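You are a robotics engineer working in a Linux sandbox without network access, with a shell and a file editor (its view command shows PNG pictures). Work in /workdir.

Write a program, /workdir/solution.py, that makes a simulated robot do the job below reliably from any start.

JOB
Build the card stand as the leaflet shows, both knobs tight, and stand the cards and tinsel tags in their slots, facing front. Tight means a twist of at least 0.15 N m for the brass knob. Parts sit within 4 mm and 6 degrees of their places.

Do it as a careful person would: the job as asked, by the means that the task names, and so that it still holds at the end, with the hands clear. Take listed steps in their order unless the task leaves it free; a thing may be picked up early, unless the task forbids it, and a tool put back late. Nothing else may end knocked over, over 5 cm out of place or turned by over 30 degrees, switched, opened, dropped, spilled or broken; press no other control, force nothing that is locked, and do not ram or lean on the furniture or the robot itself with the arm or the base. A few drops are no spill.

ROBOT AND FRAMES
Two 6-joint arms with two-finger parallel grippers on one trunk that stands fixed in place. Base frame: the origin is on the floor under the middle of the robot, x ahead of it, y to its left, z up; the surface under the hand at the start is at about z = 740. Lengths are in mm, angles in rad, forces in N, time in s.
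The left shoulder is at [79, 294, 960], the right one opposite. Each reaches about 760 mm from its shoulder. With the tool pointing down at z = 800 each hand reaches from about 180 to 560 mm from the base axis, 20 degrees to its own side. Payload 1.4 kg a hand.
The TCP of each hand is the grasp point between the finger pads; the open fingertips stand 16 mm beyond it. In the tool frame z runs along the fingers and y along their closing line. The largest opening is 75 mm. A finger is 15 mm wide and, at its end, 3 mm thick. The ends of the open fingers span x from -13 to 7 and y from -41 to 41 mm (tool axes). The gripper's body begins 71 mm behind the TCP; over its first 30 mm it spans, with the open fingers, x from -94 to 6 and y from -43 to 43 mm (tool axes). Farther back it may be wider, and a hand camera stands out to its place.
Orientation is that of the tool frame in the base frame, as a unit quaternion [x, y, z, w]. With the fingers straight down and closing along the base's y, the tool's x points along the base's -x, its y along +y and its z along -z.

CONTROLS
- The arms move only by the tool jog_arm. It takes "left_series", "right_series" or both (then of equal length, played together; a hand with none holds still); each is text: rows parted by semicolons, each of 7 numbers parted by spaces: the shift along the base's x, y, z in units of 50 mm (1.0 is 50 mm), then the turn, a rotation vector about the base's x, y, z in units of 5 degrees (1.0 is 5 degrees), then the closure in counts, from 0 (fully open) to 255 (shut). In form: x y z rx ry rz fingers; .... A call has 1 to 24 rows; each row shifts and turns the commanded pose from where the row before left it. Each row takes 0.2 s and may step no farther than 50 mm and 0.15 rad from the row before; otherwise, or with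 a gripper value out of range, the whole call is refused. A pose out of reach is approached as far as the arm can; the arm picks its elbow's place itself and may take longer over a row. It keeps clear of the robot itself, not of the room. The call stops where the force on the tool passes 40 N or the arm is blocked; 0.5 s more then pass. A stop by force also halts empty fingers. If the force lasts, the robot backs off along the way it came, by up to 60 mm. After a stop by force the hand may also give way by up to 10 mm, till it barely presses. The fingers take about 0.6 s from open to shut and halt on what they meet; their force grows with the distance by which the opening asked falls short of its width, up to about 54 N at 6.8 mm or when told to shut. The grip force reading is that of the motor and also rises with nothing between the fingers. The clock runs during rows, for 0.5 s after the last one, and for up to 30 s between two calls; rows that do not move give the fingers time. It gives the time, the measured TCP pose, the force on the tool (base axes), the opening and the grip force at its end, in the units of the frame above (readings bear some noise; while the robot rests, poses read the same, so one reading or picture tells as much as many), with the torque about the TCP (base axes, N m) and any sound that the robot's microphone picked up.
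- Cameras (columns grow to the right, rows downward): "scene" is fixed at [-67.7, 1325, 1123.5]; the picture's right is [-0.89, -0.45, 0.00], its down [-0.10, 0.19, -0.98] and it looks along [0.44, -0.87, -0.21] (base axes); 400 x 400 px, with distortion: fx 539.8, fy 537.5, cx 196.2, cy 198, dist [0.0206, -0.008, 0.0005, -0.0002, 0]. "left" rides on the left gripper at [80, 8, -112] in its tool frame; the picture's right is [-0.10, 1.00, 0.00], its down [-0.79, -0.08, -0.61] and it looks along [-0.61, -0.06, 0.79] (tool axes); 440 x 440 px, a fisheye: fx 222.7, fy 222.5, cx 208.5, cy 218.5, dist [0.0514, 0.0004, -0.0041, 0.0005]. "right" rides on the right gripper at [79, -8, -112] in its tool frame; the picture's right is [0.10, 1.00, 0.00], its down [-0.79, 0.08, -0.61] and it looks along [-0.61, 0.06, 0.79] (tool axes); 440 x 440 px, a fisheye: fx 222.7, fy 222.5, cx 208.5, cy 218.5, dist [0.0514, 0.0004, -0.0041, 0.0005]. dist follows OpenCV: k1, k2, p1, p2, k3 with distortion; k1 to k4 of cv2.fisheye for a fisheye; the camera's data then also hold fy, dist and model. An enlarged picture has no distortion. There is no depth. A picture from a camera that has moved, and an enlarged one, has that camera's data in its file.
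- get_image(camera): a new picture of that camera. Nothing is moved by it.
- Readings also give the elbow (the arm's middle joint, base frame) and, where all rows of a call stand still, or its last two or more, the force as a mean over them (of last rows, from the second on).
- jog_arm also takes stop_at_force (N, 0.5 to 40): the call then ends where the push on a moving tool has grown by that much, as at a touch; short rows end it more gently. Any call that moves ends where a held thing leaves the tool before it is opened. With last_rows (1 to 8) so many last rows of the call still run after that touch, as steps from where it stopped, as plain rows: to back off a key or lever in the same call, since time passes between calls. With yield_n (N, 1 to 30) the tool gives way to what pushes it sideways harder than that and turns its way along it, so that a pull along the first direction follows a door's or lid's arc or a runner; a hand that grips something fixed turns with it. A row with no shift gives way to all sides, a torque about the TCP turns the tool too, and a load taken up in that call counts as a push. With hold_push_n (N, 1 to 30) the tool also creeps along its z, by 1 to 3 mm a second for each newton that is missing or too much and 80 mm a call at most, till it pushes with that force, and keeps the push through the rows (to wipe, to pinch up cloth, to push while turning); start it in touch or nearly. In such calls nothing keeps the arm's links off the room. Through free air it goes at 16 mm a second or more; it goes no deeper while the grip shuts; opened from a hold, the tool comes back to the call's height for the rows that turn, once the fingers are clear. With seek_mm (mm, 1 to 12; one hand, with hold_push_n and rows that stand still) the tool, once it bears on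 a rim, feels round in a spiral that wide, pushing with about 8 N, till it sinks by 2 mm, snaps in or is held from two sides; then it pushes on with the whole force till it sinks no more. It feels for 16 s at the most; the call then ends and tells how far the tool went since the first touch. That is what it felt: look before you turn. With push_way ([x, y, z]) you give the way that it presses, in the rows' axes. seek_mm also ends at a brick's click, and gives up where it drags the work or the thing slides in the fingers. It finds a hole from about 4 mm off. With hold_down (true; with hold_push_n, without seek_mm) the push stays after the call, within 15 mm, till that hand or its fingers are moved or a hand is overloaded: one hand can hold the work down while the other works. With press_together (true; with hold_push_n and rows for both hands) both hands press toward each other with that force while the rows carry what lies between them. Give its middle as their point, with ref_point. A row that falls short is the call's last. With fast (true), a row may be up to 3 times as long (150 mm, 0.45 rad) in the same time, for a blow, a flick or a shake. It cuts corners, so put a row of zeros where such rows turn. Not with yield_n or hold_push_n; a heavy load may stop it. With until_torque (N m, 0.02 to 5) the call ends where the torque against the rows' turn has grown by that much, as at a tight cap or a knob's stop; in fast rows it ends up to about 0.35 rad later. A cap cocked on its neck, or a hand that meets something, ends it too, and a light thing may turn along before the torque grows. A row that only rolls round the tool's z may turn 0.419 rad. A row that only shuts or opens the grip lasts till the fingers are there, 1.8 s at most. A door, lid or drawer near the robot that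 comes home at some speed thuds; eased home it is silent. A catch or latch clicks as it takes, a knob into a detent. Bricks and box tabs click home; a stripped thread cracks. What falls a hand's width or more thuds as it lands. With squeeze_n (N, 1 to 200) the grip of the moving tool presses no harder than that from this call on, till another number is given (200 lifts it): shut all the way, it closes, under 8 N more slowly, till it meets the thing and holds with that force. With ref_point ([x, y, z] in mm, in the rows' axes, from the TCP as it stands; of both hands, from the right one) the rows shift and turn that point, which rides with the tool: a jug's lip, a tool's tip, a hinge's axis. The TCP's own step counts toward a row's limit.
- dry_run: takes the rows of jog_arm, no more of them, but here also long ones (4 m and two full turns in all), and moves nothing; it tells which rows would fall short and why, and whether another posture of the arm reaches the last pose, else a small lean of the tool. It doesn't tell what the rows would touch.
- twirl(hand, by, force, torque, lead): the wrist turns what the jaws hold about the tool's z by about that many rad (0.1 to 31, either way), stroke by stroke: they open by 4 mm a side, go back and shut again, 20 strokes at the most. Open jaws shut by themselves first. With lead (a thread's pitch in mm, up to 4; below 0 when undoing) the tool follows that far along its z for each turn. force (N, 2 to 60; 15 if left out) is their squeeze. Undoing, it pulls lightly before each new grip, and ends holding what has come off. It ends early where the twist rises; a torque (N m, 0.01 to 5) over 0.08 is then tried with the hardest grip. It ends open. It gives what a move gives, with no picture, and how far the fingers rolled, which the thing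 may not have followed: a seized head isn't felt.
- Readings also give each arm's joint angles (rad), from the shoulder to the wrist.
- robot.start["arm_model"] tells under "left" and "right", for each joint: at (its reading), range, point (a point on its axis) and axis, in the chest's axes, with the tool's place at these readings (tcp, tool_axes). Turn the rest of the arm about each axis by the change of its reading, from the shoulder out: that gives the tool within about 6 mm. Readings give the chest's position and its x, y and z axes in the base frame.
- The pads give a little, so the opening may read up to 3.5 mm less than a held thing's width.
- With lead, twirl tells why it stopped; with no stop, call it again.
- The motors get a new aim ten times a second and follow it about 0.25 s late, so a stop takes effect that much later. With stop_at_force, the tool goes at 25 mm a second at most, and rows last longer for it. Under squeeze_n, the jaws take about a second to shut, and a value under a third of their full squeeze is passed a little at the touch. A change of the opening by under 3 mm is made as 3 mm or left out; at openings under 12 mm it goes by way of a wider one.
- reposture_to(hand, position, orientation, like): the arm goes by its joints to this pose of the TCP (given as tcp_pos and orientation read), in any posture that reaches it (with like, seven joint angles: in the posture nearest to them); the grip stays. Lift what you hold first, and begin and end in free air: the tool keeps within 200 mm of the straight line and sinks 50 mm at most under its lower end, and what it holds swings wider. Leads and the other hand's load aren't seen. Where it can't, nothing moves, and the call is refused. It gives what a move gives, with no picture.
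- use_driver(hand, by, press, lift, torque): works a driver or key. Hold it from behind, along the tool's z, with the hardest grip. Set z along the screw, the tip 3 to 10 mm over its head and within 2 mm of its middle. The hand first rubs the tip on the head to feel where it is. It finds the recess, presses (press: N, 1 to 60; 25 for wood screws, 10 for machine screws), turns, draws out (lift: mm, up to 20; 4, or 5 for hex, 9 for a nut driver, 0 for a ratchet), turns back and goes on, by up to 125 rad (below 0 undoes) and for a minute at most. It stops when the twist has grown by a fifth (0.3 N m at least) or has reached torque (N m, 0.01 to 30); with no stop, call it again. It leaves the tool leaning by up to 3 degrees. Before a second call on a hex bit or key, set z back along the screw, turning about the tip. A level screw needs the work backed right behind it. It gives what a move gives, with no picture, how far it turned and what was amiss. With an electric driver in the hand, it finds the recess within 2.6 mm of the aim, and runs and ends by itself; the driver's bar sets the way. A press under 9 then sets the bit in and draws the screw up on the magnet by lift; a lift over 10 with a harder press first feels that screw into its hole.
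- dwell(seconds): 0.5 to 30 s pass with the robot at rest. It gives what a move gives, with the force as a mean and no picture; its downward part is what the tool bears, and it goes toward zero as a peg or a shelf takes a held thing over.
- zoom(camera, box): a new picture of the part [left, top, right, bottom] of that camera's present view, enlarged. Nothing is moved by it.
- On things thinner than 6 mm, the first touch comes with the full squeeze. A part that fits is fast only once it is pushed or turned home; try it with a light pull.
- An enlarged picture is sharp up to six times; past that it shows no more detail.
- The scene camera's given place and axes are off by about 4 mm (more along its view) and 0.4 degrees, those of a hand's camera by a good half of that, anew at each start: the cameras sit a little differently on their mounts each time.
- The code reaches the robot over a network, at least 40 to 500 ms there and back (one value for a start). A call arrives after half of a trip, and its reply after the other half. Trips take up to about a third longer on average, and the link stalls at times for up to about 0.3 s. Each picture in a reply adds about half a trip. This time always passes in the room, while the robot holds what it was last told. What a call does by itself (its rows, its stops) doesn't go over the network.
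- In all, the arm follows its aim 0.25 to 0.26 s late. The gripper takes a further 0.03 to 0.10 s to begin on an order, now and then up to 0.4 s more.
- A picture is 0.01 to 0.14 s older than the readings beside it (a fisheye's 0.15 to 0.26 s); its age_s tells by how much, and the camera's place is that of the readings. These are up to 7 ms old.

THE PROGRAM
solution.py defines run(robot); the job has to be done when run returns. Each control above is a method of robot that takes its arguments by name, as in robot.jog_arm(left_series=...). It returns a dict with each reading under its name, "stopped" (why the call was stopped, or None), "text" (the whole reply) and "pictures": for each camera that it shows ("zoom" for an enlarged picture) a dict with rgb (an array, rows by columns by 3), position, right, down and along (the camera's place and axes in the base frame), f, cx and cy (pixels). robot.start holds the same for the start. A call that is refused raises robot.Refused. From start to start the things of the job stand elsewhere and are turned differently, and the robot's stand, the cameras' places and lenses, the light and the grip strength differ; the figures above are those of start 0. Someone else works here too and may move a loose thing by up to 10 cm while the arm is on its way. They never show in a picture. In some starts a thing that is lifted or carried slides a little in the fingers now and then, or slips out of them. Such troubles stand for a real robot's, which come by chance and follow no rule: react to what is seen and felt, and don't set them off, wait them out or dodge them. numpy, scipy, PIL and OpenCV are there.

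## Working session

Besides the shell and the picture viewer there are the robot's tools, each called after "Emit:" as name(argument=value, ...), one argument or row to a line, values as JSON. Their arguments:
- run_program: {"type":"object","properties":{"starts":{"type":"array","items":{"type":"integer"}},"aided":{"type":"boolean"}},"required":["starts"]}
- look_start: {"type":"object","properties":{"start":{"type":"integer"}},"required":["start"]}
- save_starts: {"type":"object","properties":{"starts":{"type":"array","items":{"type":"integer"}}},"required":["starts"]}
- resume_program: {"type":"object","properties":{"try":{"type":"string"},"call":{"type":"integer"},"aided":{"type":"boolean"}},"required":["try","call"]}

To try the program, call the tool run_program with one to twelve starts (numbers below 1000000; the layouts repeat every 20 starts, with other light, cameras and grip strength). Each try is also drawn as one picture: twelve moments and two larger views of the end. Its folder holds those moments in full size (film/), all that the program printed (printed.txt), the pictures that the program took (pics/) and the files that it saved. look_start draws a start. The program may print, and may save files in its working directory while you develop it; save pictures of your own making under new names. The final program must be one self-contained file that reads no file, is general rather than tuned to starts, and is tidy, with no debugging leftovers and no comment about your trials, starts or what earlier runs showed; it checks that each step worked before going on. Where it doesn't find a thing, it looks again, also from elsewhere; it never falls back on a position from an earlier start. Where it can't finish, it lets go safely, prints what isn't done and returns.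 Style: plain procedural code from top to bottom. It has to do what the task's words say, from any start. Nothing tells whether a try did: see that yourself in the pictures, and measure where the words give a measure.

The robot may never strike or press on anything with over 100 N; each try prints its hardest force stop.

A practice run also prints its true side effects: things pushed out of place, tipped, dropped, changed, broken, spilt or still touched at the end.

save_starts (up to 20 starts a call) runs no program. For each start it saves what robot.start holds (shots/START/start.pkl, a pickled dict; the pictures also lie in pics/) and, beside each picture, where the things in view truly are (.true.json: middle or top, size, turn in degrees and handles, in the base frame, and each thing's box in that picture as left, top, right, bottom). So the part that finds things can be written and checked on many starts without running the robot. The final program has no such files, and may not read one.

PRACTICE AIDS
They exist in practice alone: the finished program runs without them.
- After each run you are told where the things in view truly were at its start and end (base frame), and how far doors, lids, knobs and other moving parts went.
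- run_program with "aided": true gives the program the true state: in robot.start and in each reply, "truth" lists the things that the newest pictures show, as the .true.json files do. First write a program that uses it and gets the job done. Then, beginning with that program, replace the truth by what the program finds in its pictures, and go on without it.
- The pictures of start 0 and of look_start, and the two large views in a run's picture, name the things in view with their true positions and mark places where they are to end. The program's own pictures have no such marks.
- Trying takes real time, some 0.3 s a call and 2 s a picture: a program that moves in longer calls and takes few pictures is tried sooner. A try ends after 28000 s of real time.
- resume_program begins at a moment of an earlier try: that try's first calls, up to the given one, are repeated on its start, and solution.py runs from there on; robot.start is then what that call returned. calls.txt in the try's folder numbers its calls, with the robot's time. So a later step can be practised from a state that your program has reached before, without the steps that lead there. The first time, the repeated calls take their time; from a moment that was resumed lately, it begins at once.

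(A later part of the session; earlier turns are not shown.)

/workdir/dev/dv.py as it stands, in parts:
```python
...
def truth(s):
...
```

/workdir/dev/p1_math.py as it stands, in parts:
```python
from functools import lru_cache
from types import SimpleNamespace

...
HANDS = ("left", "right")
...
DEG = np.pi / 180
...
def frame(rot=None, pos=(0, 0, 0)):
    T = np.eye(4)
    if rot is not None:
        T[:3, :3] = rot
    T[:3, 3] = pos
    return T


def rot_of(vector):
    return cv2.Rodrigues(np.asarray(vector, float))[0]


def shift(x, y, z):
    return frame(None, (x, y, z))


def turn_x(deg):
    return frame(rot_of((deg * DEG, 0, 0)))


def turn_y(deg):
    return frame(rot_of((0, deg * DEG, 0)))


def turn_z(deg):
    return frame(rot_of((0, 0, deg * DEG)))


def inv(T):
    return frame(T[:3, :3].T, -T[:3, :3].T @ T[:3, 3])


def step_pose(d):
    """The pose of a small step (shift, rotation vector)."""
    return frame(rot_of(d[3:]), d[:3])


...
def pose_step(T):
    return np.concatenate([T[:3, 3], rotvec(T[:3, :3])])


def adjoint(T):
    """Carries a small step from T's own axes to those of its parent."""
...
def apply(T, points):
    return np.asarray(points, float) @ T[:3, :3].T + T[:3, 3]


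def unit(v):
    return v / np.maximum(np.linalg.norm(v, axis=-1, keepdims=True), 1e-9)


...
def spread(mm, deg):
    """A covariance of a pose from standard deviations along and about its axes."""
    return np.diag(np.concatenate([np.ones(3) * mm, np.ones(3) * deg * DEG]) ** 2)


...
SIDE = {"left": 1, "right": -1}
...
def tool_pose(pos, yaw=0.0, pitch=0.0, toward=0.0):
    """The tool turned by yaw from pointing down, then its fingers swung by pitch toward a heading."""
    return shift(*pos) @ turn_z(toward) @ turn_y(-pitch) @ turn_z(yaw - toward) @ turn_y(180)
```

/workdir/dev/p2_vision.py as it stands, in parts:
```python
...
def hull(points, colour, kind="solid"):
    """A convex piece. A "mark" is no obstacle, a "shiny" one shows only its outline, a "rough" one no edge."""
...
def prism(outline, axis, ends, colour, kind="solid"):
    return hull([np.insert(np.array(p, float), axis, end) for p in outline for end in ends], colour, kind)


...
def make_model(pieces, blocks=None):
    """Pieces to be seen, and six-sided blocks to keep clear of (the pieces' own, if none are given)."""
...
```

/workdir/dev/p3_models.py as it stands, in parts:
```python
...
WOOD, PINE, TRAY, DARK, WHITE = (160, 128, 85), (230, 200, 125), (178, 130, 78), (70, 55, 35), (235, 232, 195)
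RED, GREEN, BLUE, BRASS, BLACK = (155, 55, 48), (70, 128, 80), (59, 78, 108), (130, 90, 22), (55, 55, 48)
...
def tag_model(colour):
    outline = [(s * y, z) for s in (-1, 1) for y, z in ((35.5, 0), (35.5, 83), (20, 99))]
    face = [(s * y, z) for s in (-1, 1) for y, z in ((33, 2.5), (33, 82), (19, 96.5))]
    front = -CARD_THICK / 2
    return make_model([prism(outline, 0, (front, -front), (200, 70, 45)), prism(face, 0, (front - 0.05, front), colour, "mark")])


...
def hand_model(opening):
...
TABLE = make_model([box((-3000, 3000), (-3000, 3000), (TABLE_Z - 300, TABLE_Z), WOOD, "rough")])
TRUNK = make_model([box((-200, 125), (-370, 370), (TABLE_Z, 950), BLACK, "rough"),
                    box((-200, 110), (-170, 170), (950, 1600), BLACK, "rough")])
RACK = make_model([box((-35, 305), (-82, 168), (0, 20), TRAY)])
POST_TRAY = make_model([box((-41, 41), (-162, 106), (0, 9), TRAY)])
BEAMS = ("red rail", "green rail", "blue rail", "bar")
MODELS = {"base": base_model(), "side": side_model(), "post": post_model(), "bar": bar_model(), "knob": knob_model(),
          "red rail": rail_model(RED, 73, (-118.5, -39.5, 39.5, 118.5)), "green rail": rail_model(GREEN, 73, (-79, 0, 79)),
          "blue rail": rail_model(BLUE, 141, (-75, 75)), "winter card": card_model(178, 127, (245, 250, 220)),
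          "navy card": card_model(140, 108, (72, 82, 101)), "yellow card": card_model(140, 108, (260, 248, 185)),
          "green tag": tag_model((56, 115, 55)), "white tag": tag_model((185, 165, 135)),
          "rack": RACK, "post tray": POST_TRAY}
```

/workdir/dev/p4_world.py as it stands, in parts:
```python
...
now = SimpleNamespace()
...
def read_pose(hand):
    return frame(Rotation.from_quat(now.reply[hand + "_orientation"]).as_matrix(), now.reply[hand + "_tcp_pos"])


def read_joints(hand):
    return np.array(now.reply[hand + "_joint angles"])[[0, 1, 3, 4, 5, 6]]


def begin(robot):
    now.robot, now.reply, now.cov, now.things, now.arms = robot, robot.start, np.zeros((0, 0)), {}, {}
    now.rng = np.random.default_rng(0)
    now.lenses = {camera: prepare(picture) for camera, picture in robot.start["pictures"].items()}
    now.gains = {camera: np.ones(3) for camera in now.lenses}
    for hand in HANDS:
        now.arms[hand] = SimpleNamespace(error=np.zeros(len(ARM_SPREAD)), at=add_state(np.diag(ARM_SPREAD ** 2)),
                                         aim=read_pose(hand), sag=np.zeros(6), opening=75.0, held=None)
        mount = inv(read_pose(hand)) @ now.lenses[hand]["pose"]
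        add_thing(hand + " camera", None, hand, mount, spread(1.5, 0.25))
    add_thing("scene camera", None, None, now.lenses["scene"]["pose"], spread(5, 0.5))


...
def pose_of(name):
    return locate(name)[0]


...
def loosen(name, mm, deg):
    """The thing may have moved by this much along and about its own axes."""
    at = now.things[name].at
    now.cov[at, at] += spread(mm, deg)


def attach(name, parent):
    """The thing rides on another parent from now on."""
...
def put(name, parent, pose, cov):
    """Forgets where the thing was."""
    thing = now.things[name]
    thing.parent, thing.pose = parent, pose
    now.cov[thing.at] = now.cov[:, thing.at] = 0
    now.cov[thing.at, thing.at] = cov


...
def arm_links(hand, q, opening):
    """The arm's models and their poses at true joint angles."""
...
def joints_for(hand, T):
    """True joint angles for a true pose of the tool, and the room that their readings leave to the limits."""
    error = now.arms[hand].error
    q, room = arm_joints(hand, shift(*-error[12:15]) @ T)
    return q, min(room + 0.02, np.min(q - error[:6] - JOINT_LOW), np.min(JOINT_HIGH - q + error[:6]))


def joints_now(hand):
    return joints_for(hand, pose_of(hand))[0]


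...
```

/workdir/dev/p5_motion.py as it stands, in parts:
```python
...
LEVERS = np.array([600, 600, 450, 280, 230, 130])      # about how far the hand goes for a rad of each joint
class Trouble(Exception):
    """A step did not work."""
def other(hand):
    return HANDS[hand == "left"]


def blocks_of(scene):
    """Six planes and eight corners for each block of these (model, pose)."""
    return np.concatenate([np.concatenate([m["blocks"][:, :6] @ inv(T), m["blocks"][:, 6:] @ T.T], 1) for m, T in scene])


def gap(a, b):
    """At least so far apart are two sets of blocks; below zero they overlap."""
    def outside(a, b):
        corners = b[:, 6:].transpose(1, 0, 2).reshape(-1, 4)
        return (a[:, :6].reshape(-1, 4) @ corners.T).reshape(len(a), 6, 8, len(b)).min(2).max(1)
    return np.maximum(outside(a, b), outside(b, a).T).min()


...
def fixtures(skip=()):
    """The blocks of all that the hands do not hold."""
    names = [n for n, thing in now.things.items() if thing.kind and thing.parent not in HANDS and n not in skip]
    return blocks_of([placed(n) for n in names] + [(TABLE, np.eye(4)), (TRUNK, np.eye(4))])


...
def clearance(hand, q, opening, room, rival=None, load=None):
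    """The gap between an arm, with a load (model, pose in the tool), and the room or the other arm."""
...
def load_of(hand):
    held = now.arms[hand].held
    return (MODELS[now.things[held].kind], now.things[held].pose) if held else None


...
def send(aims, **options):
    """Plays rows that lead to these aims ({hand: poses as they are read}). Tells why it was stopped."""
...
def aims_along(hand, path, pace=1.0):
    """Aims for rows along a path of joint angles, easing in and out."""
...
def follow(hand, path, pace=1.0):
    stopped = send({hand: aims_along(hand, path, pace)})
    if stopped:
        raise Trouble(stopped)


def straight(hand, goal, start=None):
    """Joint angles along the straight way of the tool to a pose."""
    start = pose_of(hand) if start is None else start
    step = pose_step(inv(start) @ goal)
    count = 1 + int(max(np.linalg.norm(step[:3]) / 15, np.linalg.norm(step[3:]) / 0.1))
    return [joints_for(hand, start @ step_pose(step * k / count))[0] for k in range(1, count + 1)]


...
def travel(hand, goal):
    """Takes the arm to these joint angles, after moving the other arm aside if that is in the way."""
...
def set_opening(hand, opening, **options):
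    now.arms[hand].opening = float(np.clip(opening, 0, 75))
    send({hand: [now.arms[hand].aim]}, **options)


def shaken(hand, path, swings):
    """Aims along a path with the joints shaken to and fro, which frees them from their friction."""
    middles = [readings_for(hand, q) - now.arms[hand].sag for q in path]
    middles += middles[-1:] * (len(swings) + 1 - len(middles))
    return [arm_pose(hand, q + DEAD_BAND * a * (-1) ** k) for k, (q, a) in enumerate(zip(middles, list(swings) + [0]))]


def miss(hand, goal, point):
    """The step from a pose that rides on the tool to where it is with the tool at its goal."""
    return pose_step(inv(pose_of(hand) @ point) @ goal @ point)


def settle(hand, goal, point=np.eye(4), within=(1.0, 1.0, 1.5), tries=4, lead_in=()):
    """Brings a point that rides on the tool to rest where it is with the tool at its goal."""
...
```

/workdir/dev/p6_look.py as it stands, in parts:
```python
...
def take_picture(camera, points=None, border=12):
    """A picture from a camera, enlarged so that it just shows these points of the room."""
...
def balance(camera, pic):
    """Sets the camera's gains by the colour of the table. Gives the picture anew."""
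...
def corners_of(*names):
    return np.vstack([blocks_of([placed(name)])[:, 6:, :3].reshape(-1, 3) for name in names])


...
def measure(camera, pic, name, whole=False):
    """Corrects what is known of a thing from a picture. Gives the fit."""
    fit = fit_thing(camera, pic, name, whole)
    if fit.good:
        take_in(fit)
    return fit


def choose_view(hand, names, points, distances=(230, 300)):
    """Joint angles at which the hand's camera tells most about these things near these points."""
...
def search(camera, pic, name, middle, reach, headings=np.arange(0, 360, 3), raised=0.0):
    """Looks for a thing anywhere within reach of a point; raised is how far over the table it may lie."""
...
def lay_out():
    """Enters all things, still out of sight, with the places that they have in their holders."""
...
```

View /workdir/pics/a.png

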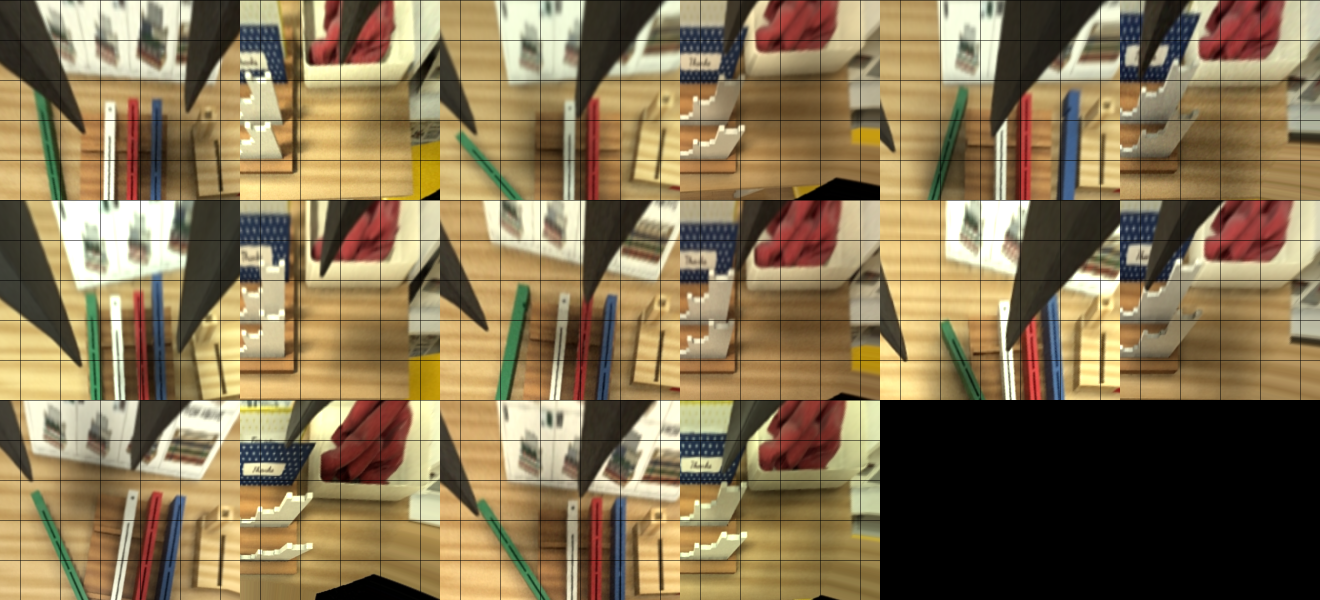

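```bash
cd /workdir/dev
python3 - <<'EOF'
s=open('p3_models.py').read()
s=s.replace('''    return make_model([prism(outline, 0, (front, -front), (200, 70, 45)), prism(face, 0, (front - 0.05, front), colour, "mark")])''',
'''    card, tinsel = prism(outline, 0, (front, -front), (200, 70, 45)), box((-9, 0), (-20, 20), (28, 68), GREEN)
    return make_model([card, prism(face, 0, (front - 0.05, front), colour, "mark")], [card, tinsel])''')
s=s.replace('RACK = make_model(','''LEAFLET = make_model([hull([(x, y, z) for y in (30, 560) for x, z in ((145, 0), (230, 320), (400, 0), (400, 320))], WHITE)])
TUB = make_model([box((160, 420), (-340, -108), (0, 120), WHITE)])
RACK = make_model(''')
open('p3_models.py','w').write(s)
s=open('p5_motion.py').read()
s=s.replace("[(TABLE, np.eye(4)), (TRUNK, np.eye(4))])","now.furniture)")
open('p5_motion.py','w').write(s)
s=open('p4_world.py').read()
s=s.replace('''    now.rng = np.random.default_rng(0)
''','''    now.rng, now.furniture = np.random.default_rng(0), [(TABLE, np.eye(4)), (TRUNK, np.eye(4))]
''')
open('p4_world.py','w').write(s)
s=open('p6_look.py').read()
s+='''

def survey():
    """Finds the base, the holders and the loose beams, from further places as long as one is missing."""
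    tilts = np.arange(-30, 31, 3)
    wanted = {"base": ((500, 30), 180, tilts, 0), "rack": ((310, -340), 170, tilts, 0), "post tray": ((300, 80), 190, tilts, 0)}
    wanted.update({name: ((450, 300), 380, np.arange(0, 180, 3), 18) for name in BEAMS})
    views = [("left", (335, 130, 995), -15, 18, ["base"]), ("left", (380, 420, 995), 10, 15, BEAMS),
             ("right", (300, -330, 995), 0, 20, ["rack"]), ("right", (335, -130, 995), 20, 18, ["base", "post tray"]),
             ("left", (300, 180, 985), -30, 8, wanted), ("right", (400, -200, 985), 10, 25, wanted),
             ("left", (450, 330, 985), 20, 25, wanted), ("right", (260, -300, 975), -10, 8, wanted),
             ("left", (420, 100, 985), -20, 25, wanted), ("left", (300, 480, 975), 30, 10, wanted)]
    found, balanced = [], []
    for k, (hand, place, yaw, pitch, names) in enumerate(views):
        if k > 3 and len(found) == len(wanted):
            break
        travel(hand, joints_for(hand, tool_pose(place, yaw, pitch, yaw))[0])
        pic = take_picture(hand)
        if hand not in balanced:
            pic = balance(hand, pic)
            balanced.append(hand)
        for name in found:
            measure(hand, pic, name, whole=True)
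        found += [name for name in names if name not in found and search(hand, pic, name, *wanted[name])]
    if len(found) < len(wanted):
        raise Trouble("cannot find the " + ", ".join(name for name in wanted if name not in found))
    now.furniture += [(LEAFLET, shift(*pose_of("base")[:3, 3])), (TUB, pose_of("rack"))]
'''
open('p6_look.py','w').write(s)
EOF
cat > p7_grips.py <<'EOF'


# ---------------------------------------------------------------- choosing grips

PAD = shift(0, 0, 8)        # the middle of the pads, in the tool
STAND_OFF = 45.0
HANDOVER_COST = 7.0


def pad_places(kind):
    """Where the middle of the pads may lie on a part, (y, z), and what speaks against it."""
    half, top = MODELS[kind]["high"][1:]
    if kind == "post":
        return [(y, z, 0.9 * y + abs(z - 110) / 40) for y in (0, 3, 5, 7, 9) for z in (80, 110, 150)]
    if kind == "knob":
        return [(0, 12, 0), (0, 16, 2)]
    if kind == "side":
        return [(-8, 56, 0), (-40, 94, 1), (-46, 60, 1.5), (-46, 25, 2), (40, 18, 2), (0, 18, 2)]
    if kind in BEAMS:
        return [(y, top - 12, abs(y) / 25) for y in range(-90, 91, 30)]
    if "tag" in kind:
        places = [(0, 87, 0), (0, 91, 1.5), (13, 86, 0.3), (14, 90, 1.8), (27, 78, 1.2), (27, 14, 2)]
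    else:
        places = [(y, top - down, y / 35 + cost) for y in (0, half / 2, half - 14) for down, cost in ((14, 0), (8, 1.5))]
        places += [(half - 14, top * part, 2) for part in (0.7, 0.45, 0.15)]
    return places + [(-y, z, cost) for y, z, cost in places if y]


def twins(kind):
    """The turns that leave a part as it is."""
    return [turn_z(a) for a in range(0, 360, 180 if kind in BEAMS else {"post": 90, "knob": 20}.get(kind, 360))]


@lru_cache(maxsize=None)
def grips_of(kind):
    """The grips by a part's faces: the tool's pose in the part, the width held, and a cost."""
    model, grips = MODELS[kind], []
    for y, z, cost in pad_places(kind):
        faces = [(shift(0, y, z), 2 * model["high"][0])]
        if kind in BEAMS:
            faces.append((shift(0, y, model["high"][2] / 2) @ turn_y(90), model["high"][2]))
        for (middle, width), angle, flip in product(faces, range(-180, 180, 15), (90, -90)):
            pose = middle @ turn_x(angle) @ turn_z(flip) @ turn_y(180) @ inv(PAD)
            hand = blocks_of([(hand_model(round(width + 4)), pose)])
            if gap(hand[:4], model["blocks"]) > 12 and gap(hand[4:], model["blocks"]) > 1:
                grips.append(SimpleNamespace(pose=pose, width=width, cost=cost, number=len(grips)))
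    return grips


def options(kind, pose, rise, grips, leans=(0,), hands=HANDS):
    """The ways in which an arm can reach a part at a pose, lift it and back off from it; cheapest first."""
    found = []
    for grip, twin, hand in product(grips, twins(kind), hands):
        tool = pose @ twin @ grip.pose
        if tool[2, 2] > 0.2:
            continue
        pad = (tool @ PAD)[:3, 3]
        for lean in leans:
            # A hand that cannot stand square to a far card leans back about the card's top edge.
            T = shift(*pad) @ frame(rot_of(-lean * DEG * pose[:3, 1])) @ shift(*-pad) @ tool
            margin = 1.0
            for each in (T, T @ shift(0, 0, -STAND_OFF), shift(0, 0, rise) @ T):
                margin = min(margin, joints_for(hand, each)[1]) if margin > 0.05 else margin
            if margin > 0.05:
                cost = grip.cost + 14 * max(0, 0.25 - margin) + 0.35 * abs(lean) + 1.5 * (1 + tool[2, 2])
                found.append(SimpleNamespace(cost=cost, hand=hand, grip=grip, twin=twin, tool=T, rise=rise, lean=lean, full=None))
                if margin > 0.12:
                    break
    return sorted(found, key=lambda option: option.cost)


def full_cost(option, room, slack):
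    """An option's cost with its nearness to other things; slack is how much wider than the part the jaws stand."""
    if option.full is None:
        least, opening = 10.0, option.grip.width + slack
        for T in (option.tool, option.tool @ shift(0, 0, -20), option.tool @ shift(0, 0, -STAND_OFF),
                  shift(0, 0, option.rise) @ option.tool):
            if least > 1:
                least = min(least, clearance(option.hand, joints_for(option.hand, T)[0], opening, room))
        option.full = option.cost + 0.45 * (10 - least) if least > 1 else np.inf
    return option.full


def cheapest(choices, room, slack, count):
    found = []
    for option in choices:
        if len(found) >= count:
            break
        if full_cost(option, room, slack) < np.inf:
            found.append(option)
    return sorted(found, key=lambda option: option.full)


def hands_apart(held, other_grip):
    """The gap between a hand that holds a part and one that comes to take it."""
    holder = blocks_of([(hand_model(round(held.width + 16)), held.pose)])
    return min(gap(holder, blocks_of([(hand_model(round(other_grip.width + 20)), other_grip.pose @ shift(0, 0, -back))]))
               for back in (0, STAND_OFF))


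def twinned(grip, twin):
    return SimpleNamespace(pose=twin @ grip.pose, width=grip.width, cost=grip.cost, number=grip.number)


def choose_pick(name, places):
    """The best way to pick a part up, with a view to placing it in one of these ways."""
    thing = now.things[name]
    flat = thing.kind.endswith(("card", "tag")) and pose_of(name)[2, 2] > 0.9
    picks = options(thing.kind, pose_of(name), 40, grips_of(thing.kind), (0, 3, 6, 10, 14, 18, 23, 28, 34) if flat else (0,))
    room, best, by_grip = fixtures([name]), (np.inf, None), {}
    for place in places:
        by_grip.setdefault((place.hand, place.grip.number), []).append(place)
    pairs = [(pick, place) for pick in picks for place in by_grip.get((pick.hand, pick.grip.number), [])]
    for pick, place in sorted(pairs, key=lambda pair: pair[0].cost + pair[1].cost):
        if pick.cost + place.cost >= best[0]:
            break
        if full_cost(place, room, 12) < np.inf:
            best = min(best, (full_cost(pick, room, 20) + place.full, pick), key=lambda b: b[0])
    if picks and places and best[0] > picks[0].cost + places[0].cost + HANDOVER_COST:
        firsts, seconds = cheapest(picks, room, 20, 50), cheapest(places, room, 12, 50)
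        for pick, place in sorted(product(firsts, seconds), key=lambda pair: pair[0].full + pair[1].full):
            cost = pick.full + place.full + HANDOVER_COST
            if cost >= best[0]:
                break
            if pick.hand == place.hand:
                best = min(best, (cost + 2 * HANDOVER_COST, pick), key=lambda b: b[0])
            elif any(hands_apart(pick.grip, twinned(place.grip, twin)) > 10 for twin in twins(thing.kind)[:4]):
                best = cost, pick
    if best[0] == np.inf:
        raise Trouble("no grip on the " + name)
    return best[1]


def present_grip(hand):
    """The grip in which a hand holds its part."""
    arm = now.arms[hand]
    return SimpleNamespace(pose=inv(now.things[arm.held].pose), width=arm.width, cost=0.0, number=-1)


def meeting_place(hand, grip):
    """Joint angles at which this hand can pass its part to the other in that grip, with their cost."""
    taker, held, room, load = other(hand), present_grip(hand), fixtures(), load_of(hand)
    starts, found = [joints_now(hand), joints_now(taker)], []
    between = inv(held.pose) @ grip.pose
    for _ in range(1500):
        heading_, pitch = -SIDE[hand] * now.rng.uniform(-20, 110), now.rng.uniform(0, 110)
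        T = tool_pose(now.rng.uniform((260, -150, 900), (450, 150, 1080)), heading_ + now.rng.uniform(-120, 120), pitch, heading_)
        q, margin = joints_for(taker, T @ between)
        if margin > 0.15:
            (own, own_margin), (back, back_margin) = joints_for(hand, T), joints_for(taker, T @ between @ shift(0, 0, -STAND_OFF))
            margin = min(margin, own_margin, back_margin, joints_for(hand, T @ shift(0, 0, -STAND_OFF))[1])
            if margin > 0.15:
                way = np.linalg.norm((own - starts[0]) * LEVERS) + np.linalg.norm((q - starts[1]) * LEVERS)
                found.append((way / 500 + 10 * max(0, 0.4 - margin), own, q, back))
    for cost, own, q, back in sorted(found, key=lambda f: f[0])[:25]:
        mine, its = arm_links(hand, own, held.width), arm_links(taker, q, grip.width + 20)
        if (min(clearance(hand, own, held.width, room, None, load), *(clearance(taker, j, 50, room) for j in (q, back))) > 30
                and min(gap(blocks_of(mine[1:]), blocks_of(its)), gap(blocks_of(mine), blocks_of(its[1:]))) > 35):
            return cost, own
    return None


def choose_handover(hand, places):
    """A grip for the other hand and where to meet it: one that can place the part, else one that leads to such."""
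    name, held = now.arms[hand].held, present_grip(hand)
    kind, room = now.things[name].kind, fixtures()
    direct = cheapest([p for p in places if p.hand != hand], room, 12, 60)
    wanted = [(p.full, twinned(p.grip, twin)) for p in direct for twin in twins(kind)[:4]]
    own = cheapest([p for p in places if p.hand == hand], room, 12, 12)
    for grip in now.rng.permutation(grips_of(kind))[:150] if own else []:
        costs = [p.full for p in own if any(hands_apart(twinned(grip, twin), p.grip) > 14 for twin in twins(kind)[:2])]
        if costs:
            wanted.append((min(costs) + grip.cost + HANDOVER_COST, grip))
    best, tried = None, 0
    for cost, grip in sorted(wanted, key=lambda w: w[0]):
        if best and (cost > best[0] or tried > 6):
            break
        apart = hands_apart(held, grip)
        meeting = meeting_place(hand, grip) if apart > 7 else None
        if meeting:
            tried += 1
            cost += 0.3 * meeting[0] + 0.3 * max(0, 20 - apart)
            if best is None or cost < best[0]:
                best = cost, grip, meeting[1]
    return best
EOF
sed -i 's/^from types import/from itertools import product\nfrom types import/' p1_math.py
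cat > p8_job.py <<'EOF'


# ---------------------------------------------------------------- the places in the stand

SIDE_FOOT, POST_FOOT, SLOT_DEPTH = 8.0, 16.0, 12.0


def make_step(name, supports, depth):
    """A part, the poses of its seat on what carries it, and how deep it goes in."""
    return SimpleNamespace(name=name, supports=supports, depth=depth)


def leaflet_steps():
    steps = [make_step("side %d" % k, [("base", shift(-18.3, y, SIDE_FOOT) @ turn_z(90))], 22 - SIDE_FOOT)
             for k, y in enumerate((118, -118))]
    for name, y, top in (("red rail", 40, 40), ("green rail", 0, 78), ("blue rail", -40, 116)):
        steps.append(make_step(name, [("side %d" % k, shift(0, y, top - 14) @ turn_z(-90)) for k in range(2)], 14))
    steps += [make_step("post %d" % k, [("base", shift(65, y, POST_FOOT))], 56 - POST_FOOT) for k, y in enumerate((148, -148))]
    steps.append(make_step("bar", [("post %d" % k, shift(0, 0, 170)) for k in range(2)], 28))
    steps += [make_step("knob %d" % k, [("post %d" % k, shift(0, 0, 197))], 2) for k in range(2)]
    steps.append(make_step("winter card", [("bar", shift(0, 0, 20 - SLOT_DEPTH))], SLOT_DEPTH))
    tags = {kind: [name for name, thing in now.things.items() if thing.kind == kind] for kind in ("green tag", "white tag")}
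    rows = [("blue rail", ["navy card", "yellow card"], (75, -75)), ("green rail", tags["green tag"], (79, 0, -79)),
            ("red rail", tags["white tag"], (118.5, 39.5, -39.5, -118.5))]
    for rail, names, places in rows:
        steps += [make_step(name, [(rail, shift(0, y, 26 - SLOT_DEPTH))], SLOT_DEPTH) for name, y in zip(names, places)]
    return steps


def seat_of(step):
    """Where a part belongs. A beam lies along the line between its two supports."""
    poses = [pose_of(name) @ T for name, T in step.supports]
    if len(poses) == 1:
        return poses[0]
    along = unit((poses[0] - poses[1])[:3, 3] * (1, 1, 0))
    return frame(np.array([np.cross(along, (0, 0, 1)), along, (0, 0, 1)]).T, (poses[0] + poses[1])[:3, 3] / 2)


def relabel(name, turn):
    """Turns a part's axes by a turn that leaves the part as it is."""
    thing, slope = now.things[name], adjoint(inv(turn))
    thing.pose = thing.pose @ turn
    now.cov[thing.at] = slope @ now.cov[thing.at]
    now.cov[:, thing.at] = now.cov[:, thing.at] @ slope.T


def off_seat(step):
    return pose_step(inv(seat_of(step)) @ pose_of(step.name))


# ---------------------------------------------------------------- handling one part

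def look(camera, names, points):
    """Measures these things in one picture. Gives their fits."""
    pic = take_picture(camera, points)
    return [measure(camera, pic, name) for name in names]


def close_on(hand, name, grip, lean=np.eye(4)):
    """Brings the open hand, which stands off from a part, to its grip and shuts it."""
    arm = now.arms[hand]
    goal = pose_of(name) @ grip.pose @ lean
    settle(hand, goal, PAD, (1.5, 1.5, 1.5), 3, straight(hand, goal, goal @ shift(0, 0, -STAND_OFF)))
    if np.linalg.norm(miss(hand, goal, PAD)[:3]) > 5:
        raise Trouble("the hand does not get to the " + name)
    off = pose_step(inv(pose_of(name) @ grip.pose @ lean) @ pose_of(hand)) * (1, 0, 1, 0, 1, 0)
    set_opening(hand, 0)
    if not grip.width - 4.5 < now.reply[hand + "_width"] < grip.width + 4:
        raise Trouble("the fingers did not shut on the " + name)
    held = grip.pose @ step_pose(off)
    turn = adjoint(held @ PAD)
    put(name, hand, inv(held), turn @ spread((1.5, 0.4, 1.5), (0.7, 1.5, 0.7)) @ turn.T)
    arm.held, arm.width, arm.opening = name, grip.width, 0.0


def pick_up(name, places):
    pick = choose_pick(name, places)
    hand, thing = pick.hand, now.things[name]
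    relabel(name, pick.twin)
    lean = inv(pose_of(name) @ pick.grip.pose) @ pick.tool
    now.arms[hand].opening = pick.grip.width + 20 + 0.3 * pick.lean
    travel(hand, joints_for(hand, pick.tool @ shift(0, 0, -STAND_OFF))[0])
    pic = take_picture(hand, corners_of(name), 30)
    if thing.parent:
        measure(hand, pic, thing.parent, whole=True)
    if not measure(hand, pic, name).good:
        raise Trouble("the %s is not where it was" % name)
    close_on(hand, name, pick.grip, lean)
    follow(hand, straight(hand, shift(0, 0, pick.rise) @ pose_of(hand)), 0.35)
    return hand


def let_go(hand, parent):
    """Opens the fingers a little and draws the hand back."""
    arm = now.arms[hand]
    attach(arm.held, parent)
    arm.held = None
    send({hand: aims_along(hand, [joints_now(hand)])[-1:]})
    set_opening(hand, arm.width + 12)
    follow(hand, straight(hand, pose_of(hand) @ shift(0, 0, -STAND_OFF)), 0.4)


def hand_over(hand, grip, meeting):
    taker, name = other(hand), now.arms[hand].held
    travel(hand, meeting)
    now.arms[taker].opening = grip.width + 20
    travel(taker, joints_for(taker, pose_of(name) @ grip.pose @ shift(0, 0, -STAND_OFF))[0])
    fits = [look(camera, [name], corners_of(name))[0] for camera in (hand, taker)]
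    if not any(fit.good for fit in fits):
        raise Trouble("the %s is not in the hand" % name)
    close_on(taker, name, grip)
    now.arms[hand].held = None
    set_opening(hand, now.arms[hand].width + 16)
    follow(hand, straight(hand, pose_of(hand) @ shift(0, 0, -STAND_OFF)), 0.4)
    return taker


def insert(hand, step):
    name, watcher = step.name, other(hand)
    thing, supports = now.things[name], [n for n, _ in step.supports]

    def tool_at(height):
        return seat_of(step) @ shift(0, 0, height) @ inv(thing.pose)

    travel(hand, joints_for(hand, tool_at(step.depth + 22))[0])
    low, high = MODELS[thing.kind]["low"], MODELS[thing.kind]["high"]
    points = apply(seat_of(step), list(product((-15, 15), (low[1] - 5, high[1] + 5), (0, step.depth + 25 + min(high[2], 100)))))
    now.arms[watcher].opening = 75.0
    view = choose_view(watcher, [name] + supports, points)
    if view is not None and np.abs(view - joints_now(watcher)).max() > 0.01:
        travel(watcher, view)
    for camera in (hand, watcher):
        look(camera, supports + [name], points)
    for attempt in range(3):
        settle(hand, tool_at(step.depth + 5), thing.pose, (0.7, 0.7, 2))
        for camera in (hand, watcher):
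            look(camera, supports + [name], points)
        settle(hand, tool_at(step.depth + 4), thing.pose, (0.5, 0.5, 2))
        print("   before", off_seat(step) / [1, 1, 1, DEG, DEG, DEG])
        for top, bottom in ((step.depth + 4, step.depth - 5), (step.depth - 5, -3)):
            path = [joints_for(hand, tool_at(height))[0] for height in np.linspace(top, bottom, 7)[1:]]
            send({hand: shaken(hand, path, [1.2] * 7)})
            print("   down  ", off_seat(step) / [1, 1, 1, DEG, DEG, DEG], now.reply[hand + "_contact_force"])
        if off_seat(step)[2] < 5:
            break
    loosen(name, 1, 1)
    let_go(hand, supports[0] if len(supports) == 1 else "base")
    for camera in (watcher, hand):
        look(camera, supports + [name], points)
    print("   placed", off_seat(step) / [1, 1, 1, DEG, DEG, DEG])


def do_step(step):
    name = step.name
    kind = now.things[name].kind
    places = options(kind, seat_of(step), step.depth + 25, grips_of(kind))
    hand = pick_up(name, places)
    for _ in range(3):
        room = fixtures()
        here = cheapest(options(kind, seat_of(step), step.depth + 25, [present_grip(hand)], hands=[hand]), room, 12, 20)
        if here and here[0].full < cheapest(places, room, 12, 10)[0].full + HANDOVER_COST + 3:
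            break
        passing = choose_handover(hand, places)
        if passing is None or (here and here[0].full < passing[0] + HANDOVER_COST):
            break
        hand = hand_over(hand, *passing[1:])
    if not here:
        raise Trouble("no way to place the " + name)
    relabel(name, inv(here[0].twin))
    insert(hand, step)
EOF
cat > t3.py <<'EOF'
exec(open('dv.py').read())
class R: pass
def setup(s,drag=0):
    st=pickle.load(open(f'/workdir/shots/{s}/start.pkl','rb')); r=R(); r.start=st; begin(r); lay_out(); tr=truth(s)
    for n in ('base','rack','post tray')+BEAMS: now.things[n].pose=tr[n]
    for n in BEAMS:
        if tr[n][2,3]<739: now.things[n].pose=tr[n]@shift(0,0,13)@turn_y(90)@shift(0,0,-13)
    now.furniture+=[(LEAFLET,shift(*tr['base'][:3,3])),(TUB,tr['rack'])]
    if drag:
        B=tr['base']; d=np.clip(min(45,B[0,3]-85-tr['post tray'][0,3]-41-12,B[0,3]-440),0,45); now.things['base'].pose=shift(-d,0,0)@B
def fake(hand,T):
    q=joints_for(hand,T)[0]; now.reply=dict(now.reply); now.reply[hand+'_tcp_pos']=T[:3,3]; now.reply[hand+'_orientation']=Rotation.from_matrix(T[:3,:3]).as_quat(); now.reply[hand+'_joint angles']=np.insert(q,2,0)
if __name__=='__main__':
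  for s in map(int,sys.argv[2:]):
    setup(s,int(sys.argv[1])); out=f'{s}:'; t0=time.time()
    for step in leaflet_steps():
        n=step.name; kind=now.things[n].kind
        places=options(kind,seat_of(step),step.depth+25,grips_of(kind))
        try:
            p=choose_pick(n,places); hand=p.hand; d=f'{hand[0]}{p.full:.0f}'+(f'a{p.lean}' if p.lean else '')
            put(n,hand,inv(p.grip.pose),spread(1,1)); now.arms[hand].held=n; now.arms[hand].width=p.grip.width; fake(hand,shift(0,0,40)@p.tool)
            for _ in range(3):
                room=fixtures(); here=cheapest(options(kind,seat_of(step),step.depth+25,[present_grip(hand)],hands=[hand]),room,12,20)
                if here and here[0].full<cheapest(places,room,12,10)[0].full+HANDOVER_COST+3: break
                ps=choose_handover(hand,places)
                if ps is None or (here and here[0].full<ps[0]+HANDOVER_COST): break
                now.arms[hand].held=None; hand=other(hand); put(n,hand,inv(ps[1].pose),spread(1,1)); now.arms[hand].held=n; now.arms[hand].width=ps[1].width; d+='H'
            d+=f'>{here[0].full:.0f}/{np.degrees(np.arccos(-here[0].tool[2,2])):.0f}' if here else '>X'
            now.arms[hand].held=None
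        except Trouble: d='NOPLACE' if not cheapest(places,fixtures([n]),12,1) else 'NOPICK'
        put(n,None,seat_of(step),spread(1,1)); out+=f' {n[0]}{n[-1] if n[-1].isdigit() else ""}={d}'
    print(out,'%.0fs'%(time.time()-t0),flush=True)
EOF
(python3 t3.py 0 5 14 > /tmp/a 2>&1 & python3 t3.py 0 3 8 > /tmp/b 2>&1; wait; cat /tmp/a /tmp/b)
```

```text
5: s0=r1>X s1=r0>0/0 r=l0>0/0 g=l0>0/0 b=l0>0/15 p0=l9H>3/75 p1=l9H>0/30 b=l0>3/30 k0=l5>2/15 k1=r6>0/30 w=r1HH>1/60 n=r1>X y=r3>2/30 t0=r1>X t3=l0>3/30 t5=r0>2/15 t1=r2>4/45 t2=r1>1/30 t4=r0>1/15 t6=r0>0/15 23s
14: s0=r2HH>1/75 s1=r1>0/30 r=l5>3/30 g=l2H>4/45 b=NOPLACE p0=r9H>1/60 p1=l9H>0/45 b=l1H>1/90 k0=r4>X k1=r6>2/45 w=NOPLACE n=NOPLACE y=NOPLACE t0=NOPLACE t3=NOPLACE t5=r16a28>3/45 t1=l1>2/75 t2=l4>5/75 t4=r1a3>2/15 t6=r8a18>0/30 23s
3: s0=r1>X s1=r4>3/30 r=l7>0/30 g=l0>1/30 b=l3>3/45 p0=r10H>0/45 p1=l9H>1/60 b=l1H>2/90 k0=l6>0/45 k1=r4>X w=NOPLACE n=NOPLACE y=NOPLACE t0=l2>2/60 t3=NOPLACE t5=NOPLACE t1=l0>0/45 t2=l2>3/60 t4=r2H>3/30 t6=r7a18>3/60 20s
8: s0=r1H>1/60 s1=r0>0/15 r=l0>0/0 g=l5HH>0/15 b=l3>2/45 p0=r9H>0/45 p1=l9H>0/45 b=l0HH>3/90 k0=l6>0/45 k1=r6>0/45 w=r9a23HH>3/60 n=NOPLACE y=r4a10HH>5/15 t0=l2>6/30 t3=r2>X t5=r0>3/30 t1=l0>0/45 t2=r1>1/30 t4=r0>1/15 t6=r4a10>0/30 53s
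```

```bash
cd /workdir && wc -l dev/*.py
```

```text
   52 dev/devlib.py
   41 dev/dv.py
    7 dev/e1.py
   16 dev/mont.py
  154 dev/p1_math.py
  304 dev/p2_vision.py
   98 dev/p3_models.py
  164 dev/p4_world.py
  222 dev/p5_motion.py
  184 dev/p6_look.py
  185 dev/p7_grips.py
  170 dev/p8_job.py
   40 dev/t1.py
   16 dev/t2.py
   32 dev/t3.py
   15 dev/tt.py
 1700 total
```

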